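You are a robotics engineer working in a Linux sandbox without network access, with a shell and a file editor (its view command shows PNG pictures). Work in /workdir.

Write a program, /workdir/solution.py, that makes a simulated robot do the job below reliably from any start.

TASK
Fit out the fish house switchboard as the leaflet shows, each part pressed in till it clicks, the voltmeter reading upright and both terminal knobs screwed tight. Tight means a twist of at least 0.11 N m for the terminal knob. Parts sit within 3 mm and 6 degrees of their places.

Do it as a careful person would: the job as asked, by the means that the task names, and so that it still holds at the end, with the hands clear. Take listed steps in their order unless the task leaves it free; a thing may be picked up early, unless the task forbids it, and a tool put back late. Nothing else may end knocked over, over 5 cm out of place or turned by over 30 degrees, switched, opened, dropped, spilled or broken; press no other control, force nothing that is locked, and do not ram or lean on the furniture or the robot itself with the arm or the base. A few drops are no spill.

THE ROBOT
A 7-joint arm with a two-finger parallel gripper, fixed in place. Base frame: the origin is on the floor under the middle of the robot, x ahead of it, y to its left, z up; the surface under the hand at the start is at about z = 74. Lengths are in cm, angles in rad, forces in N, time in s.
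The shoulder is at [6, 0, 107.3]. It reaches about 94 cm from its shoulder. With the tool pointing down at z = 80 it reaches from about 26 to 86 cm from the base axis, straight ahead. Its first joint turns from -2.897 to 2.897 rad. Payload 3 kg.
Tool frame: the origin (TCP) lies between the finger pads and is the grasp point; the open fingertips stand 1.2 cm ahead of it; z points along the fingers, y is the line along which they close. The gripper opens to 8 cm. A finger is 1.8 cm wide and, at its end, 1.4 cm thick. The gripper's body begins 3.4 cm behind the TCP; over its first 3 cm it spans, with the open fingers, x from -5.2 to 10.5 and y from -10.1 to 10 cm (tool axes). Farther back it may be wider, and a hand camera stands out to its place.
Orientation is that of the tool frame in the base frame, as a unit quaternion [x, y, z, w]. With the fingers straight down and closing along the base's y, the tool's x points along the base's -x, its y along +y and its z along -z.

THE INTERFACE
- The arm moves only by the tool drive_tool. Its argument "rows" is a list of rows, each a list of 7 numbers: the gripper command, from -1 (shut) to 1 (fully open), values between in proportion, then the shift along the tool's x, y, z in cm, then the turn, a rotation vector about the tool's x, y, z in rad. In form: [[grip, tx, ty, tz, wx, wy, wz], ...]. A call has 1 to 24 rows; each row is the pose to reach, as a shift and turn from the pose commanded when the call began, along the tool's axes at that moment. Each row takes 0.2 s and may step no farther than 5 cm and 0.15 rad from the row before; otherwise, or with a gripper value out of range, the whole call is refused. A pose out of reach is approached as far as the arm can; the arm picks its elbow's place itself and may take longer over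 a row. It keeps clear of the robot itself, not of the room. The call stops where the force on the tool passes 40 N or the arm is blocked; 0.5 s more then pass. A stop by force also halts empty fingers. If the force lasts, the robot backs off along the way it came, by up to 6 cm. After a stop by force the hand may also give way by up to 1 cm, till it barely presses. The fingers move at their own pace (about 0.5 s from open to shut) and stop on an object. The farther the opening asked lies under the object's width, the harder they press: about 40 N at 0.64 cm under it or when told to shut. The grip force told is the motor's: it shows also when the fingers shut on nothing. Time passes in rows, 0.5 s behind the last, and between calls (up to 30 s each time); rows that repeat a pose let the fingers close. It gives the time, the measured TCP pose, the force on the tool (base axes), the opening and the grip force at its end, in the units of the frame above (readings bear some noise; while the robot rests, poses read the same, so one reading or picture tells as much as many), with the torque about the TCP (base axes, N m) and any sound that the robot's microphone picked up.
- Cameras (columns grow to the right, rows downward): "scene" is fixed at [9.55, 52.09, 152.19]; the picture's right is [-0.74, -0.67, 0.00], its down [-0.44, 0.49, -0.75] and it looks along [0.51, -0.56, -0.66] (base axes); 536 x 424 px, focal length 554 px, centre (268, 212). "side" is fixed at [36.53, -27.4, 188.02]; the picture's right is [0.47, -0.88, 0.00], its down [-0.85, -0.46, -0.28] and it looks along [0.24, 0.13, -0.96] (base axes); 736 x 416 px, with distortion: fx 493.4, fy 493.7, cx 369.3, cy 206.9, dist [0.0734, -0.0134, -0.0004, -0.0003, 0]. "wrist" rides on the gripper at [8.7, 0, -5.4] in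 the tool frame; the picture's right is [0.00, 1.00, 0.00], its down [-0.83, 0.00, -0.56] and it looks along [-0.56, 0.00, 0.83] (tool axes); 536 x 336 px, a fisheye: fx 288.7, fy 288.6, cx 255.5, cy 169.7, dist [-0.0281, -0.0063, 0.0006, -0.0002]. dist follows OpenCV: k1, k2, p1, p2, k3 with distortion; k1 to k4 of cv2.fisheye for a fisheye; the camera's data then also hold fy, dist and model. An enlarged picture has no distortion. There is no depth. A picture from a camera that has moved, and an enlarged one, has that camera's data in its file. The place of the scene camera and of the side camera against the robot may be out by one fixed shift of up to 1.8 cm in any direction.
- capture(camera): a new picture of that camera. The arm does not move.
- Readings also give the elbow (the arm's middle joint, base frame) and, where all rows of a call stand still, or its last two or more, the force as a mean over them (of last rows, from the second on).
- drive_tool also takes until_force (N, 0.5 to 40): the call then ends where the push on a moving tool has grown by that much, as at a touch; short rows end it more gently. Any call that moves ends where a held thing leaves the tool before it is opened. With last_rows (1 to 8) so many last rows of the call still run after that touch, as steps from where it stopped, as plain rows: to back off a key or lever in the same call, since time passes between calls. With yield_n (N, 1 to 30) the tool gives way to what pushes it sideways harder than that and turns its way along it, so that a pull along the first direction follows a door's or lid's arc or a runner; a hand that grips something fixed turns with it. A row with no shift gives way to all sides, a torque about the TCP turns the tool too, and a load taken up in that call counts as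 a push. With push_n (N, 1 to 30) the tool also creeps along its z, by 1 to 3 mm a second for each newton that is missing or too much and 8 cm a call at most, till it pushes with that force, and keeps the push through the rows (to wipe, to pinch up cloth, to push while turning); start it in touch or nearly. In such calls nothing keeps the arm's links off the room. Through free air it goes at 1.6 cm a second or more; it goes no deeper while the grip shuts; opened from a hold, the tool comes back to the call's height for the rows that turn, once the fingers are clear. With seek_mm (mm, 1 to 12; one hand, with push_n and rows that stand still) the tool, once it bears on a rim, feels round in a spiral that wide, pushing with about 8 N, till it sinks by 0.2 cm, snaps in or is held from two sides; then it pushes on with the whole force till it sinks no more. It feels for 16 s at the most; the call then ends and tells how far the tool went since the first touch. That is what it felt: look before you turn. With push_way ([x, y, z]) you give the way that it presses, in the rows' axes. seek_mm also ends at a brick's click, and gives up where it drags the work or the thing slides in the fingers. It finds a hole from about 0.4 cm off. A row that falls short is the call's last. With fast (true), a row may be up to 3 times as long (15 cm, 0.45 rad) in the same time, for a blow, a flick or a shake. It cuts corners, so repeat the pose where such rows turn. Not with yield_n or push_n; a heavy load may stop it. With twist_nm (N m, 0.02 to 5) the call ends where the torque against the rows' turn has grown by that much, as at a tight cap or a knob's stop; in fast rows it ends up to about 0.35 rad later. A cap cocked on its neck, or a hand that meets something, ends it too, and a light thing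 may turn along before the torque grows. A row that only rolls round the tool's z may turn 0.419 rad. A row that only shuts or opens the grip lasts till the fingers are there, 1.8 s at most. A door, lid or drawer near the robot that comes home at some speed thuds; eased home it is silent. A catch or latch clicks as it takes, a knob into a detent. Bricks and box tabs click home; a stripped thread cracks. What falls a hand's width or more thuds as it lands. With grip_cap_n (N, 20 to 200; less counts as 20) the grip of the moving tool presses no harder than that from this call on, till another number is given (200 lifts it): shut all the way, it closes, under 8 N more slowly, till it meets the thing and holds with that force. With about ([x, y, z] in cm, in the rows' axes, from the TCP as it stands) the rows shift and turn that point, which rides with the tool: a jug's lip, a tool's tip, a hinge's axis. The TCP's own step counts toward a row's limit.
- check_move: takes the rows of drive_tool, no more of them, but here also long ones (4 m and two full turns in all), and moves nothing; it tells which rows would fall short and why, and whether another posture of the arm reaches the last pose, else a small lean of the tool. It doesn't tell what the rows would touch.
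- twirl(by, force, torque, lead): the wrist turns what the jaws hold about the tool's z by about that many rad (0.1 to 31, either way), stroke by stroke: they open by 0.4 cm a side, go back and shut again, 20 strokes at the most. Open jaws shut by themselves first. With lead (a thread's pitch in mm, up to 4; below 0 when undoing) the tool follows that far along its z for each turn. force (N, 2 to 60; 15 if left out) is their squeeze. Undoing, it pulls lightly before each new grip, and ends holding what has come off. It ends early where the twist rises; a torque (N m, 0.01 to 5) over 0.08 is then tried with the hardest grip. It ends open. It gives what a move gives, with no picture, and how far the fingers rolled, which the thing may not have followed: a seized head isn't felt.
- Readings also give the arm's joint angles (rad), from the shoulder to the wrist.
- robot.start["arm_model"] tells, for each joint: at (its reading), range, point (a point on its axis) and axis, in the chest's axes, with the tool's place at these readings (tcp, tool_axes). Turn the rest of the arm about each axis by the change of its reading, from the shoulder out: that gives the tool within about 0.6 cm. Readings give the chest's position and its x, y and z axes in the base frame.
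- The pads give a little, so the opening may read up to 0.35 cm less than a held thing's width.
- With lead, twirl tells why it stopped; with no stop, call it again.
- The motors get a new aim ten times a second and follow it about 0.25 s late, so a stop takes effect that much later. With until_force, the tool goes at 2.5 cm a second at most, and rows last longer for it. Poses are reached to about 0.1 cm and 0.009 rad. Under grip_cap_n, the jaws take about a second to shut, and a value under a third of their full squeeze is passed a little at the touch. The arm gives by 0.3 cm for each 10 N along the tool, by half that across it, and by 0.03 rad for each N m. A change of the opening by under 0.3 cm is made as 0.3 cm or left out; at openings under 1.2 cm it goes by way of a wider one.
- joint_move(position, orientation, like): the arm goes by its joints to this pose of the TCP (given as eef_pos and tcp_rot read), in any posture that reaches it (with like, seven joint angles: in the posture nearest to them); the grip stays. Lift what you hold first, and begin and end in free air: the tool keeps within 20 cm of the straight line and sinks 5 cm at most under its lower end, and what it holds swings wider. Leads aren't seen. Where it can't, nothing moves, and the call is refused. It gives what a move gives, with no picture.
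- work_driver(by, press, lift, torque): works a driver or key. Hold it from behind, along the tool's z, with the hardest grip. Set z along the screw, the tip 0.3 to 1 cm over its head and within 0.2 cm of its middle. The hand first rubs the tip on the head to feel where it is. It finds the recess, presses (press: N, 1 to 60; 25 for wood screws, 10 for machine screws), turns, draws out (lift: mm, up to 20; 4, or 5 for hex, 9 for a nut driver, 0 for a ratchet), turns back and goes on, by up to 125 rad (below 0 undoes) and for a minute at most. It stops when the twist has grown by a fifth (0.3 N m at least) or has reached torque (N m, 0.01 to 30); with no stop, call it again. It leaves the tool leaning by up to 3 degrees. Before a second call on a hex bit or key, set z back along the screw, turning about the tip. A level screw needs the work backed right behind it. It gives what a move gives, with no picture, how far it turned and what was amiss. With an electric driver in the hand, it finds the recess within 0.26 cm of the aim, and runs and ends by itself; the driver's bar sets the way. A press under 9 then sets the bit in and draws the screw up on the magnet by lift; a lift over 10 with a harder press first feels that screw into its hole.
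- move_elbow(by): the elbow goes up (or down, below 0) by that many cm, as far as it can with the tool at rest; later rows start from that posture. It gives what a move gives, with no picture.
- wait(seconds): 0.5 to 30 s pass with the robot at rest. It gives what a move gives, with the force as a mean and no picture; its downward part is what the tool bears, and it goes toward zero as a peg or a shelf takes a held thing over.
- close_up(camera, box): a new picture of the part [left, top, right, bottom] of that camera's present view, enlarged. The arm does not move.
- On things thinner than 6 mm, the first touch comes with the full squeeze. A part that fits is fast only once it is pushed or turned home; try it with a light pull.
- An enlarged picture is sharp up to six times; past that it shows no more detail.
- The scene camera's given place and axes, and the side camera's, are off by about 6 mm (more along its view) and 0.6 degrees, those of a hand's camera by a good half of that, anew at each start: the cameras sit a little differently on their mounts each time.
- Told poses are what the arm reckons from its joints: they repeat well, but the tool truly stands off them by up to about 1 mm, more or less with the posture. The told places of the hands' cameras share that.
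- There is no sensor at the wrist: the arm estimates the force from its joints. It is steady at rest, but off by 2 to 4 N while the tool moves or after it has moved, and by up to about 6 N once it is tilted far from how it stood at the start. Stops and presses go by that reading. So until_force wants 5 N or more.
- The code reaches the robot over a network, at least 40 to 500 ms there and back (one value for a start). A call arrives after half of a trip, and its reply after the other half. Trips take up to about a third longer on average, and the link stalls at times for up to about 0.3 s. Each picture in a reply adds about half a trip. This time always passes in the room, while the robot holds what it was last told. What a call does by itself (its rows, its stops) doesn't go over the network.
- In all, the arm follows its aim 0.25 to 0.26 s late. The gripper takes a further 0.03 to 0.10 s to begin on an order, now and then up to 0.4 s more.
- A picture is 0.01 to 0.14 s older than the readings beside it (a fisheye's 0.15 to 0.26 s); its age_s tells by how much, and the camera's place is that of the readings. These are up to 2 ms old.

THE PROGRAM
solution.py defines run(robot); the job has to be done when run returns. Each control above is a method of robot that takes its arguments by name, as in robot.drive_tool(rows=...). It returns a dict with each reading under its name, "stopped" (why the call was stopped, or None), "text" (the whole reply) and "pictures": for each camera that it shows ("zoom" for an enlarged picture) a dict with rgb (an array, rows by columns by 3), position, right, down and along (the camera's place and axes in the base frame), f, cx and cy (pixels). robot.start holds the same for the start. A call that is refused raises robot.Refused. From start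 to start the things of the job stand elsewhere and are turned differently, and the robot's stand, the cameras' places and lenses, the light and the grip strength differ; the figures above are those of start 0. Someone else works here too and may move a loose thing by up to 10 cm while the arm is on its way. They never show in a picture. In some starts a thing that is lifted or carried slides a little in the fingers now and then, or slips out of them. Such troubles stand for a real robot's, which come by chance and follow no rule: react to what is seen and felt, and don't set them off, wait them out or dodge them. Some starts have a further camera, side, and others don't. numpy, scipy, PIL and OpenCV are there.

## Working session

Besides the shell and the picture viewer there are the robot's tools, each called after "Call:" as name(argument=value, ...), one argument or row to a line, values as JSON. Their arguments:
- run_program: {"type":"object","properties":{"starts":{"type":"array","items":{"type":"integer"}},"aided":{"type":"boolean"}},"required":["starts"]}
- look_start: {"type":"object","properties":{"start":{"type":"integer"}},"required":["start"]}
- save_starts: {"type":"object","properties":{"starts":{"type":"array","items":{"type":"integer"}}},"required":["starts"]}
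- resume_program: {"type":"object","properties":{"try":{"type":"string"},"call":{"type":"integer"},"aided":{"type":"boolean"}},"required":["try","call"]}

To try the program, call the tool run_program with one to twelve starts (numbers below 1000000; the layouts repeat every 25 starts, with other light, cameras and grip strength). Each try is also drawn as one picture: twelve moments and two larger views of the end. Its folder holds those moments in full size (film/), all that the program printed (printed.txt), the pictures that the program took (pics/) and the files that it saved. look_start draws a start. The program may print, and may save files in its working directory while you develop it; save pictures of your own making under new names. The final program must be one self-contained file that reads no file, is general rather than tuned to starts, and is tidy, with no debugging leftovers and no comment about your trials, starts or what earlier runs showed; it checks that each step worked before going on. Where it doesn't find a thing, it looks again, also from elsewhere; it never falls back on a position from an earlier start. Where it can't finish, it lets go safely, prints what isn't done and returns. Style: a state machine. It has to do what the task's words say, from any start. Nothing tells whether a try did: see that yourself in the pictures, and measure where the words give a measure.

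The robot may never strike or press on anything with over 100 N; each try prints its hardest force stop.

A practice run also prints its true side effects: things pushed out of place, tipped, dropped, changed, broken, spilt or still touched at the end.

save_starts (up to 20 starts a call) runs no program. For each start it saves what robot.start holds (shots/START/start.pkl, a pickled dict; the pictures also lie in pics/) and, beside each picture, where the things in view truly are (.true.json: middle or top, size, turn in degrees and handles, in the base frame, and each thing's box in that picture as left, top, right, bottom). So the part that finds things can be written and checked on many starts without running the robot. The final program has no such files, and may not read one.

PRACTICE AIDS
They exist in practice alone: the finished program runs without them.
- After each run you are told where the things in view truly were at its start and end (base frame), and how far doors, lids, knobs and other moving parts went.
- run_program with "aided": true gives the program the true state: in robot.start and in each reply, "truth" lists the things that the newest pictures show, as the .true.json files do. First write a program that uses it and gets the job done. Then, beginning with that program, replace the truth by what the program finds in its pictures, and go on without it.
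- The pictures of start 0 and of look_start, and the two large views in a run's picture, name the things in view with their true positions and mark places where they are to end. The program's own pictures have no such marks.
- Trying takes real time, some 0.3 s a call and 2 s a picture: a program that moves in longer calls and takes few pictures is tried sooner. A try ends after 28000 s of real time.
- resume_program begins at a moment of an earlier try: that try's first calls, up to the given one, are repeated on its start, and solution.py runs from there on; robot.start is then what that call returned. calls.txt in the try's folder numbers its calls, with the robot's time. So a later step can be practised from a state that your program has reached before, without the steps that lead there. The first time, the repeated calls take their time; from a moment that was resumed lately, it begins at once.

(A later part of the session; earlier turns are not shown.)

```bash
cd /workdir && ls src exp tmp runs | head -150 && wc -l src/*.py
```

```text
exp:
base.py
base2.py
e1.py
e10.py
e11.py
e2.py
e3.py
e4.py
e5.py
e6.py
e7.py
e8.py
e9.py

runs:
003_start0
004_start0
005_start0
006_start0
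007_start6
008_start0
009_start1
009_start2
010_start0
011_start0
012_start0
013_start0
014_start21
014_start23
014_start4
015_start0
016_start0
016_start1
016_start2
016_start3

src:
a_geom.py
b_models.py
c_vision.py
d_arm.py
e_hand.py
f_room.py
g_finding.py
h_planner.py

tmp:
a.png
b.png
board0.pkl
boards.pkl
boards2.pkl
dims.py
ev.py
ik0.py
lib.py
m0.png
m1.png
m2.png
mb.py
meas.py
mk.sh
mont.py
mp.py
o0.txt
o1.txt
plansim.py
px.pkl
rec0.pkl
rec1.pkl
show.py
stats.py
t.py
t1.py
t2.py
t3.py
t4.py
t5.py
tri.py
truths.py
  199 src/a_geom.py
  205 src/b_models.py
  344 src/c_vision.py
   96 src/d_arm.py
   79 src/e_hand.py
  158 src/f_room.py
  116 src/g_finding.py
  209 src/h_planner.py
 1406 total
```

```bash
cd /workdir && cat src/a_geom.py src/b_models.py
```

```text
"""Fits out the fish house switchboard in the leaflet's order.

Lengths are in cm and poses are 4 x 4 matrices. Everything is found with the wrist
camera, by laying known shapes over its pictures.
"""
import copy
import itertools
from dataclasses import dataclass, field
from functools import cached_property

import cv2
import numpy as np
from scipy import ndimage
from scipy.spatial.transform import Rotation

X, Y, Z = np.eye(3)


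# ---------------------------------------------------------------- poses

def pose(place=(0, 0, 0), axes=None):
    out = np.eye(4)
    out[:3, 3] = place
    if axes is not None:
        out[:3, :3] = axes
    return out


def poses_from(places, axes):
    out = np.tile(np.eye(4), (len(places), 1, 1))
    out[:, :3, 3], out[:, :3, :3] = places, axes
    return out


def turn(axis, degrees):
    return pose(axes=Rotation.from_rotvec(np.asarray(axis, float) * np.radians(degrees)).as_matrix())


def nudge(six):
    """The pose given by a shift and a rotation vector."""
    return pose(six[:3], Rotation.from_rotvec(six[3:]).as_matrix())


def as_six(transform):
    return np.r_[transform[:3, 3], Rotation.from_matrix(transform[:3, :3]).as_rotvec()]


def inverse(transform):
    back = transform[:3, :3].T
    return pose(-back @ transform[:3, 3], back)


def apply(transform, points):
    return np.asarray(points, float) @ transform[:3, :3].T + transform[:3, 3]


def raised(transform, by):
    return pose(by * Z) @ transform


def unit(vectors):
    return vectors / np.maximum(np.linalg.norm(vectors, axis=-1, keepdims=True), 1e-12)


def heading(vector):
    return np.degrees(np.arctan2(vector[1], vector[0]))


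def wrapped(degrees):
    return (degrees + 180) % 360 - 180


def angle_between(a, b):
    return np.degrees(np.arccos(np.clip(unit(a) @ unit(b), -1, 1)))


# ---------------------------------------------------------------- solids

class Solid:
    """A convex body of one paint: a stack of rings with equally many corners."""

    def __init__(self, rings, paint, fillet=0.0):
        rings = np.asarray(rings, float)
        self.paint, self.fillet, self.axes = paint, fillet, np.eye(3)
        levels, corners = rings.shape[:2]
        self.points = rings.reshape(-1, 3)
        self.middle = self.points.mean(0)
        self.radius = np.linalg.norm(self.points - self.middle, axis=1).max()
        onward = np.roll(rings, -1, axis=1)
        sides = np.cross(onward[:-1] - rings[:-1], rings[1:] - rings[:-1]).reshape(-1, 3)
        cap = np.cross(rings[0], onward[0]).sum(0)
        normals = unit(np.vstack([sides, cap, cap]))
        anchors = np.vstack([rings[:-1].reshape(-1, 3), rings[0, 0], rings[-1, 0]])
        self.normals = normals * np.sign(((anchors - self.middle) * normals).sum(1))[:, None]
        self.offsets = (anchors * self.normals).sum(1)

        index = np.arange(levels * corners).reshape(levels, corners)
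        walls = index[:-1]
        below = np.vstack([np.full(corners, len(sides)), walls])
        above = np.vstack([walls, np.full(corners, len(sides) + 1)])
        around = np.stack([index, np.roll(index, -1, 1), below, above], -1)
        upward = np.stack([walls, index[1:], np.roll(walls, 1, 1), walls], -1)
        self.is_print = np.linalg.norm(rings[-1].mean(0) - rings[0].mean(0)) < 0.02
        self.edges = around[-1] if self.is_print else np.vstack([around.reshape(-1, 4), upward.reshape(-1, 4)])

    def moved(self, transform, paint=None):
        out = copy.copy(self)
        out.paint, out.axes = paint or self.paint, transform[:3, :3] @ self.axes
        out.points, out.middle = apply(transform, self.points), apply(transform, self.middle)
        out.normals = self.normals @ transform[:3, :3].T
        out.offsets = self.offsets + out.normals @ transform[:3, 3]
        return out

    def hit(self, origin, rays):
        """How far each ray runs before it enters the body (infinite for a miss)."""
        out = np.full(len(rays), np.inf)
        gap = self.middle - origin
        near = gap @ gap - (rays @ gap) ** 2 < self.radius ** 2
        slope = rays[near] @ self.normals.T
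        reach = (self.offsets - self.normals @ origin) / np.where(np.abs(slope) < 1e-9, 1e-9, slope)
        enter = np.where(slope <= -1e-9, reach, -np.inf).max(1)
        leave = np.where(slope > -1e-9, reach, np.inf).min(1)
        out[near] = np.where((enter < leave) & (enter > 0), enter, np.inf)
        return out


def prism(outline, low, high, paint, fillet=0.0):
    outline = np.asarray(outline, float)
    return Solid([np.c_[outline, np.full(len(outline), z)] for z in (low, high)], paint, fillet)


def box(at, size, low, high, paint, fillet=0.0):
    return prism(np.add(at, np.multiply([(-1, -1), (1, -1), (1, 1), (-1, 1)], size) / 2), low, high, paint, fillet)


def lathe(at, profile, paint, corners=32):
    """A round body from its (radius, height) pairs."""
    angles = np.arange(corners) * 2 * np.pi / corners
    circle = np.c_[np.cos(angles), np.sin(angles)]
    return Solid([np.c_[np.add(at, r * circle), np.full(corners, z)] for r, z in profile], paint)


def patch(at, size, height, paint):
    """A flat print: a rectangle, or a disc where the size is one number."""
    if np.ndim(size) == 0:
        return lathe(at, [(size / 2, height), (size / 2, height + 0.004)], paint)
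    return box(at, size, height, height + 0.004, paint)


def moved(solids, transform, paint=None):
    return [solid.moved(transform, paint) for solid in solids]


def cast(solids, origin, rays):
    """For each ray, the index of the first solid that it meets (or -1) and the distance."""
    depths = np.array([solid.hit(origin, rays) for solid in solids])
    depth = depths.min(0)
    return np.where(np.isfinite(depth), depths.argmin(0), -1), depth


FAR = 3.0


class Blocks:
    """The boxes round some solids, for telling how near other boxes come to them."""

    def __init__(self, solids, grown=0.0):
        solids = [solid for solid in solids if not solid.is_print]
        low, high = (np.array([end(solid.points @ solid.axes, 0) for solid in solids]) for end in (np.min, np.max))
        self.axes, self.middles = np.array([solid.axes for solid in solids]), (low + high) / 2
        self.halves = (high - low) / 2 + grown
        self.poses = poses_from((self.axes @ self.middles[:, :, None])[:, :, 0], self.axes)

    def gaps(self, poses, halves):
        """For each row of boxes, a lower bound of its distance from the nearest block, FAR at the most."""
        count, each = poses.shape[:2]
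        poses, halves = poses.reshape(-1, 4, 4), np.broadcast_to(halves, (count, each, 3)).reshape(-1, 3)
        offsets = (poses[:, :3, 3] @ np.hstack(self.axes)).reshape(len(poses), -1, 3) - self.middles
        near = (np.abs(offsets) - self.halves).max(2) < np.linalg.norm(halves, axis=1)[:, None] + FAR
        theirs, mine = np.nonzero(near)
        own = poses[theirs, :3, :3].transpose(0, 2, 1) @ self.axes[mine]
        ways = unit(np.concatenate([np.broadcast_to(np.eye(3), own.shape), own]
                                   + [np.cross(axis, own) + 1e-6 * axis for axis in np.eye(3)], 1))
        apart = (np.abs(ways @ offsets[theirs, mine, :, None]) - np.abs(ways) @ self.halves[mine, :, None]
                 - np.abs(ways @ own.transpose(0, 2, 1)) @ halves[theirs, :, None])
        gaps = np.full(count, FAR)
        np.minimum.at(gaps, theirs // each, apart.max((1, 2)))
        return gaps

    def gaps_to(self, others, frames):
        """The same for other blocks, carried in each of the frames."""
        return self.gaps(frames[:, None] @ others.poses, others.halves)

    def lowest(self, frames):
        """The height of the lowest corner, with the blocks carried in each of the frames."""
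        ups = (frames[:, None] @ self.poses)[:, :, 2]
        return (ups[:, :, 3] - (np.abs(ups[:, :, :3]) * self.halves).sum(2)).min(1)


# ---------------------------------------------------------------- the things

# The board's frame lies in the middle of its top, x to the right and y up as its print reads.
BOARD_SIZE, BOARD_HEIGHT = (30.0, 19.0), 4.2
COLUMNS, ROUND_ROW, RELAY_ROW, ROCKER_ROW = (-11.5, -5.8, -0.1), 5.8, 0.0, -6.0
FUSE_BLOCK = (9.3, -3.0)
FUSE_SLOTS = [(FUSE_BLOCK[0] + dx, FUSE_BLOCK[1] + dy) for dy in (2.6, 0, -2.6) for dx in (-1.25, 1.25)]
FUSE_COLOURS = ("red", "yellow", "blue", "red", "yellow", "blue")
STUDS = {"red": (6.8, 6.2), "dark": (11.8, 6.2)}
RIM_HEIGHT, SOCKET_HEIGHT, STUD_FOOT, STUD_TOP = 0.2, 1.4, 0.8, 1.7
FOUR = [(a, b) for a in (-1, 1) for b in (-1, 1)]


def board_solids():
    solids = [box((0, 0), BOARD_SIZE, -BOARD_HEIGHT, 0, "grey")]
    solids += [box((side * 16.1, 0), (2.2, 3.0), -BOARD_HEIGHT, 0.7 - BOARD_HEIGHT, "any") for side in (-1, 1)]
    for at in [(x, ROUND_ROW) for x in COLUMNS] + [(COLUMNS[2], RELAY_ROW)]:
        solids.append(lathe(at, [(2.0, 0), (2.0, RIM_HEIGHT)], "dark"))
    solids += [box((x, ROCKER_ROW), (2.9, 3.9), 0, RIM_HEIGHT, "dark") for x in COLUMNS]
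    for x in COLUMNS[:2]:
        solids.append(box((x, RELAY_ROW), (3.4, 3.4), 0, SOCKET_HEIGHT, "slate"))
        solids += [patch((x + 0.8 * a, RELAY_ROW + 0.8 * b), (0.97, 0.38), SOCKET_HEIGHT, "recess") for a, b in FOUR]
    solids += [box(FUSE_BLOCK, (5.0, 7.8), 0, 0.38, "dark"), box(FUSE_BLOCK, (5.0, 7.8), 0.38, SOCKET_HEIGHT, "white")]
    for (x, y), colour in zip(FUSE_SLOTS, FUSE_COLOURS):
        solids.append(patch((x, y), (1.7, 0.33), SOCKET_HEIGHT, "recess"))
        solids.append(patch((x + np.sign(x - FUSE_BLOCK[0]) * 2.75, y), (1.6, 1.2), 0, colour + " print"))
    for colour, at in STUDS.items():
        solids.append(lathe(at, [(1.09, 0), (1.09, STUD_FOOT - 0.1), (0.99, STUD_FOOT)], colour))
        solids.append(patch(at, 1.2, STUD_FOOT, "brass"))
        solids.append(lathe(at, [(0.3, STUD_FOOT), (0.3, STUD_TOP)], "any", 12))
    return solids


BOARD = board_solids()

# The rack's frame lies in the middle of its top.
RACK_HEIGHT = 1.8
RACK_SLOTS = [(x, y) for y in (-1.8, 1.8) for x in (-4.2, 0, 4.2)]
RACK = ([box((0, 0), (12.8, 7.2), -RACK_HEIGHT, 0, "timber")]
        + [patch(at, (1.64, 0.17), 0, "slit") for at in RACK_SLOTS])

# The leaflet's frame lies in the middle of its foot, on the bench, y pointing away from its reader.
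LEAFLET_SIZE, LEAFLET_LEAN = (42.0, 30.0), 28.0
LEAFLET = [box((0, LEAFLET_SIZE[1] / 2), LEAFLET_SIZE, -0.3, 0, "paper").moved(turn(X, 90 - LEAFLET_LEAN))]
LEAFLET_FOOT = ([box((0, 6), (LEAFLET_SIZE[0], 12), -0.3, 0, "paper").moved(turn(X, 90 - LEAFLET_LEAN))]
                + [box((0, -1.5), (LEAFLET_SIZE[0] + 6, 3), -0.1, 0, "bench")]
                + [box((side * 22.5, 3), (3, 6), -0.1, 0, "bench") for side in (-1, 1)])
EASEL = [box((0, (y + 15) / 2), (LEAFLET_SIZE[0], 15 - y), 0, 1.88 * y, "any") for y in (3, 6, 9, 12)]

# The board is screwed to the middle of its bench. The walls and the shelf keep to these bounds round it.
BENCH_HALF = (68.0, 40.0)
WALLS = [box((0, 60), (400, 40), -80, 100, "any"), box((88, 0), (40, 400), -80, 100, "any"),
         box((0, 51), (400, 40), 31, 100, "any")]


@dataclass(frozen=True, eq=False)
class Grip:
    """A way to hold a part: the line along which the jaws close, the spot, the width there, and if it bears a push."""
    axis: np.ndarray
    height: float
    width: float
    firm: bool = True


@dataclass(eq=False)
class Kind:
    """A sort of part. Its frame lies in the face that it is seated on, z pointing out of the board.

    It looks the same after a turn of `repeat` degrees. Over its seat, it begins to go in at the height
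    `entry` and then sinks freely down to the height `catch`.
    """
    name: str
    family: str
    colour: str
    solids: list
    grips: list
    lying: list
    repeat: int
    entry: float
    catch: float
    points: np.ndarray = field(init=False)
    rests: list = field(init=False)

    def __post_init__(self):
        self.points = np.vstack([solid.points for solid in self.solids if not solid.is_print])
        self.middle = (self.points.min(0) + self.points.max(0)) / 2
        self.radius = np.linalg.norm(self.points - self.middle, axis=1).max()
        self.depth = -self.points[:, 2].min()
        self.top = self.points[:, 2].max()
        self.hull = [box(self.middle[:2], np.ptp(self.points, axis=0)[:2], -self.depth, self.top, "any")]
        self.is_round = self.family in ("round", "knob")
        self.rests = [self.settled(attitude) for attitude in [np.eye(4)] + self.lying]

    def settled(self, attitude):
        """The pose in which the part, turned like that, rests on z = 0 with its middle over the origin."""
        shift = -apply(attitude, self.middle)
        shift[2] = -apply(attitude, self.points)[:, 2].min()
        return pose(shift) @ attitude


def blade(at, width, length, thickness):
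    half, tip = width / 2, 0.12
    outline = [(-half, 0), (-half, tip - length), (tip - half, -length),
               (half - tip, -length), (half, tip - length), (half, 0)]
    return prism(outline, -thickness / 2, thickness / 2, "metal").moved(pose((*at, 0)) @ turn(X, 90))


def all_round(height, width):
    return [Grip(turn(Z, angle)[:3, 0], height, width) for angle in range(0, 180, 15)]


UPSIDE_DOWN = turn(X, 180)


def fuse(colour):
    solids = [box((0, 0), (1.85, 0.46), 0, 1.02, colour, 0.04), box((0, 0), (1.9, 0.5), 1.02, 1.23, colour, 0.04)]
    solids += [blade((side * 0.465, 0), 0.52, 0.65, 0.065) for side in (-1, 1)]
    return Kind(colour + " fuse", "fuse", colour, solids, [Grip(X, 1.0, 1.88, False), Grip(Y, 0.55, 0.48)],
                [turn(X, 89), turn(Y, 90), UPSIDE_DOWN], 180, 0.65, 0.38)


def relay():
    solids = [box((0, 0), (2.8, 2.8), 0, 2.5, "ivory", 0.12)]
    solids += [blade((0.8 * a, 0.8 * b), 0.63, 1.1, 0.08) for a, b in FOUR]
    solids += [patch((0, side * 1.05), (2.5, 0.2), 2.5, "ink") for side in (-1, 1)]
    return Kind("relay", "relay", "pale", solids, [Grip(X, 1.3, 2.8), Grip(Y, 1.3, 2.8)],
                [turn(Y, 90), turn(X, 90), UPSIDE_DOWN], 180, 1.1, 0.5)


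def rocker(colour):
    solids = [box((0, 0), (2.0, 3.02), -1.98, 0, "dark", 0.17), box((0, 0), (2.44, 3.47), 0, 0.9, colour, 0.1)]
    for side in (-1, 1):
        wedge = [(0, 0.9), (side * 1.34, 0.9), (side * 1.34, 1.29), (0, 1.05)]
        solids.append(prism(wedge, -0.96, 0.96, colour).moved(turn(Z, 90) @ turn(X, 90)))
    return Kind(colour + " rocker", "rocker", colour, solids, [Grip(X, 0.5, 2.44), Grip(Y, 0.5, 3.47)],
                [turn(Y, 82.8), turn(X, 82.8), UPSIDE_DOWN], 180, 2.0, 0.2)


def round_part(name, colour, head_paint, face, repeat):
    solids = [lathe((0, 0), [(1.23, -2.6), (1.41, -2.42), (1.41, 0)], "dark"),
              lathe((0, 0), [(1.8, 0), (1.8, 0.88), (1.68, 1.0)], head_paint)] + face
    lying = [turn(Y, 81.1)] + ([UPSIDE_DOWN] if name != "lamp" else [])
    return Kind(name, "round", colour, solids, all_round(0.5, 3.6), lying, repeat, 2.6, 0.15)


def dial():
    pivot = pose((0, -0.19, 0))
    marks = [patch((0, 0), 3.0, 1.0, "white"),
             prism([(-0.11, -1.18), (0.11, -1.18), (0.21, -0.37), (-0.21, -0.37)], 1.004, 1.008, "ink")]
    marks += [patch((0, 1.22), (0.08, 0.27), 1.004, "ink").moved(pivot @ turn(Z, a)) for a in (-61, -30, 0, 30, 61)]
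    return marks + [patch((0, 0.58), (0.09, 1.16), 1.008, "red print").moved(pivot @ turn(Z, 69))]


def knob(colour):
    solids = [lathe((0, 0), [(1.0, 0), (1.0, 1.52), (0.81, 1.79)], colour), patch((0, 0), 1.0, -0.004, "brass")]
    solids[1] = solids[1].moved(pose((0, 0, -0.004)) @ UPSIDE_DOWN)
    name = "red knob" if colour == "red" else "black knob"
    return Kind(name, "knob", colour, solids, all_round(0.85, 2.0), [turn(Y, 90), UPSIDE_DOWN], 0, 0.9, 0.58)


FUSES = {colour: fuse(colour) for colour in ("red", "yellow", "blue")}
ROCKERS = {colour: rocker(colour) for colour in ("green", "blue", "red")}
KNOBS = {colour: knob(colour) for colour in STUDS}
RELAY = relay()
COVER = Kind("fuse cover", "cover", "pale",
             [box((0, 0), (5.66, 8.45), 0, 2.4, "clear", 0.05), patch((0, 0), (2.8, 1.0), 2.4, "white")],
             [Grip(X, 1.35, 5.66)], [turn(Y, 90), turn(X, 90)], 180, 0.8, 0.15)
VOLTMETER = round_part("voltmeter", "pale", "chrome", dial(), 360)
CHARGER = round_part("USB charger", "blue", "blue",
                     [patch((0, side * 0.45), (1.27, 0.48), 1.0, "ink") for side in (-1, 1)], 180)
OUTLET = round_part("power outlet", "dark", "dark",
                    [patch((0, 0), 2.39, 1.0, "metal"), patch((0, 0), 2.08, 1.004, "dark"),
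                     patch((0, 0), 0.5, 1.008, "brass")], 0)
LAMP = round_part("lamp", "orange", "orange",
                  [lathe((0, 0), [(1.5 * np.cos(a), 1.0 + 1.12 * np.sin(a)) for a in np.radians([0, 20, 40, 60, 78])],
                         "orange", 24)], 0)

# The leaflet's steps in their order: each part with its place on the board.
STEPS = ([(FUSES[colour], pose((*at, SOCKET_HEIGHT))) for at, colour in zip(FUSE_SLOTS, FUSE_COLOURS)]
         + [(COVER, pose((*FUSE_BLOCK, 0.6)))]
         + [(KNOBS[colour], pose((*at, STUD_FOOT))) for colour, at in STUDS.items()]
         + [(kind, pose((x, ROUND_ROW, RIM_HEIGHT))) for kind, x in zip((VOLTMETER, CHARGER, OUTLET), COLUMNS)]
         + [(LAMP, pose((COLUMNS[2], RELAY_ROW, RIM_HEIGHT)))]
         + [(RELAY, pose((x, RELAY_ROW, SOCKET_HEIGHT))) for x in COLUMNS[:2]]
         + [(kind, pose((x, ROCKER_ROW, RIM_HEIGHT))) for kind, x in zip(ROCKERS.values(), COLUMNS)])
KINDS = list(dict.fromkeys(kind for kind, _ in STEPS))

# The hand, in the tool's frame.
FULL_OPENING, TIP, PAD_HALF = 8.0, 1.2, 0.9
CAMERA_MOUNT = pose((8.66, 0, -5.32)) @ turn(Y, -34.16) @ turn(Z, 90)
HAND_BODY = [box((0, 0), (4.0, 20.2), -6.5, -3.4, "any"), box((0, 0), (6.2, 20.4), -12.0, -6.5, "any"),
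             box((-4.0, 0), (2.5, 3.6), -9.8, -5.6, "any"), box((0, 0), (9.0, 9.0), -26.0, -12.0, "any"),
             box((0, 0), (3.1, 3.1), -2.6, 0.05, "any").moved(CAMERA_MOUNT),
             box((0, 0), (8.0, 1.8), -0.8, 0.8, "any").moved(pose((5.8, 0, -9.0)) @ turn(Y, -30))]


def fingers(opening, grown=0.0):
    solids = []
    for side in (-1, 1):
        for inner, outer, half, back, front in ((0, 1.45, PAD_HALF, -0.9, TIP), (0.7, 2.7, 1.05, -3.4, -0.9)):
            solids.append(box((0, side * (opening + inner + outer) / 2), np.add((2 * half, outer - inner), 2 * grown),
                              back - grown, front + grown, "any"))
    return solids
```

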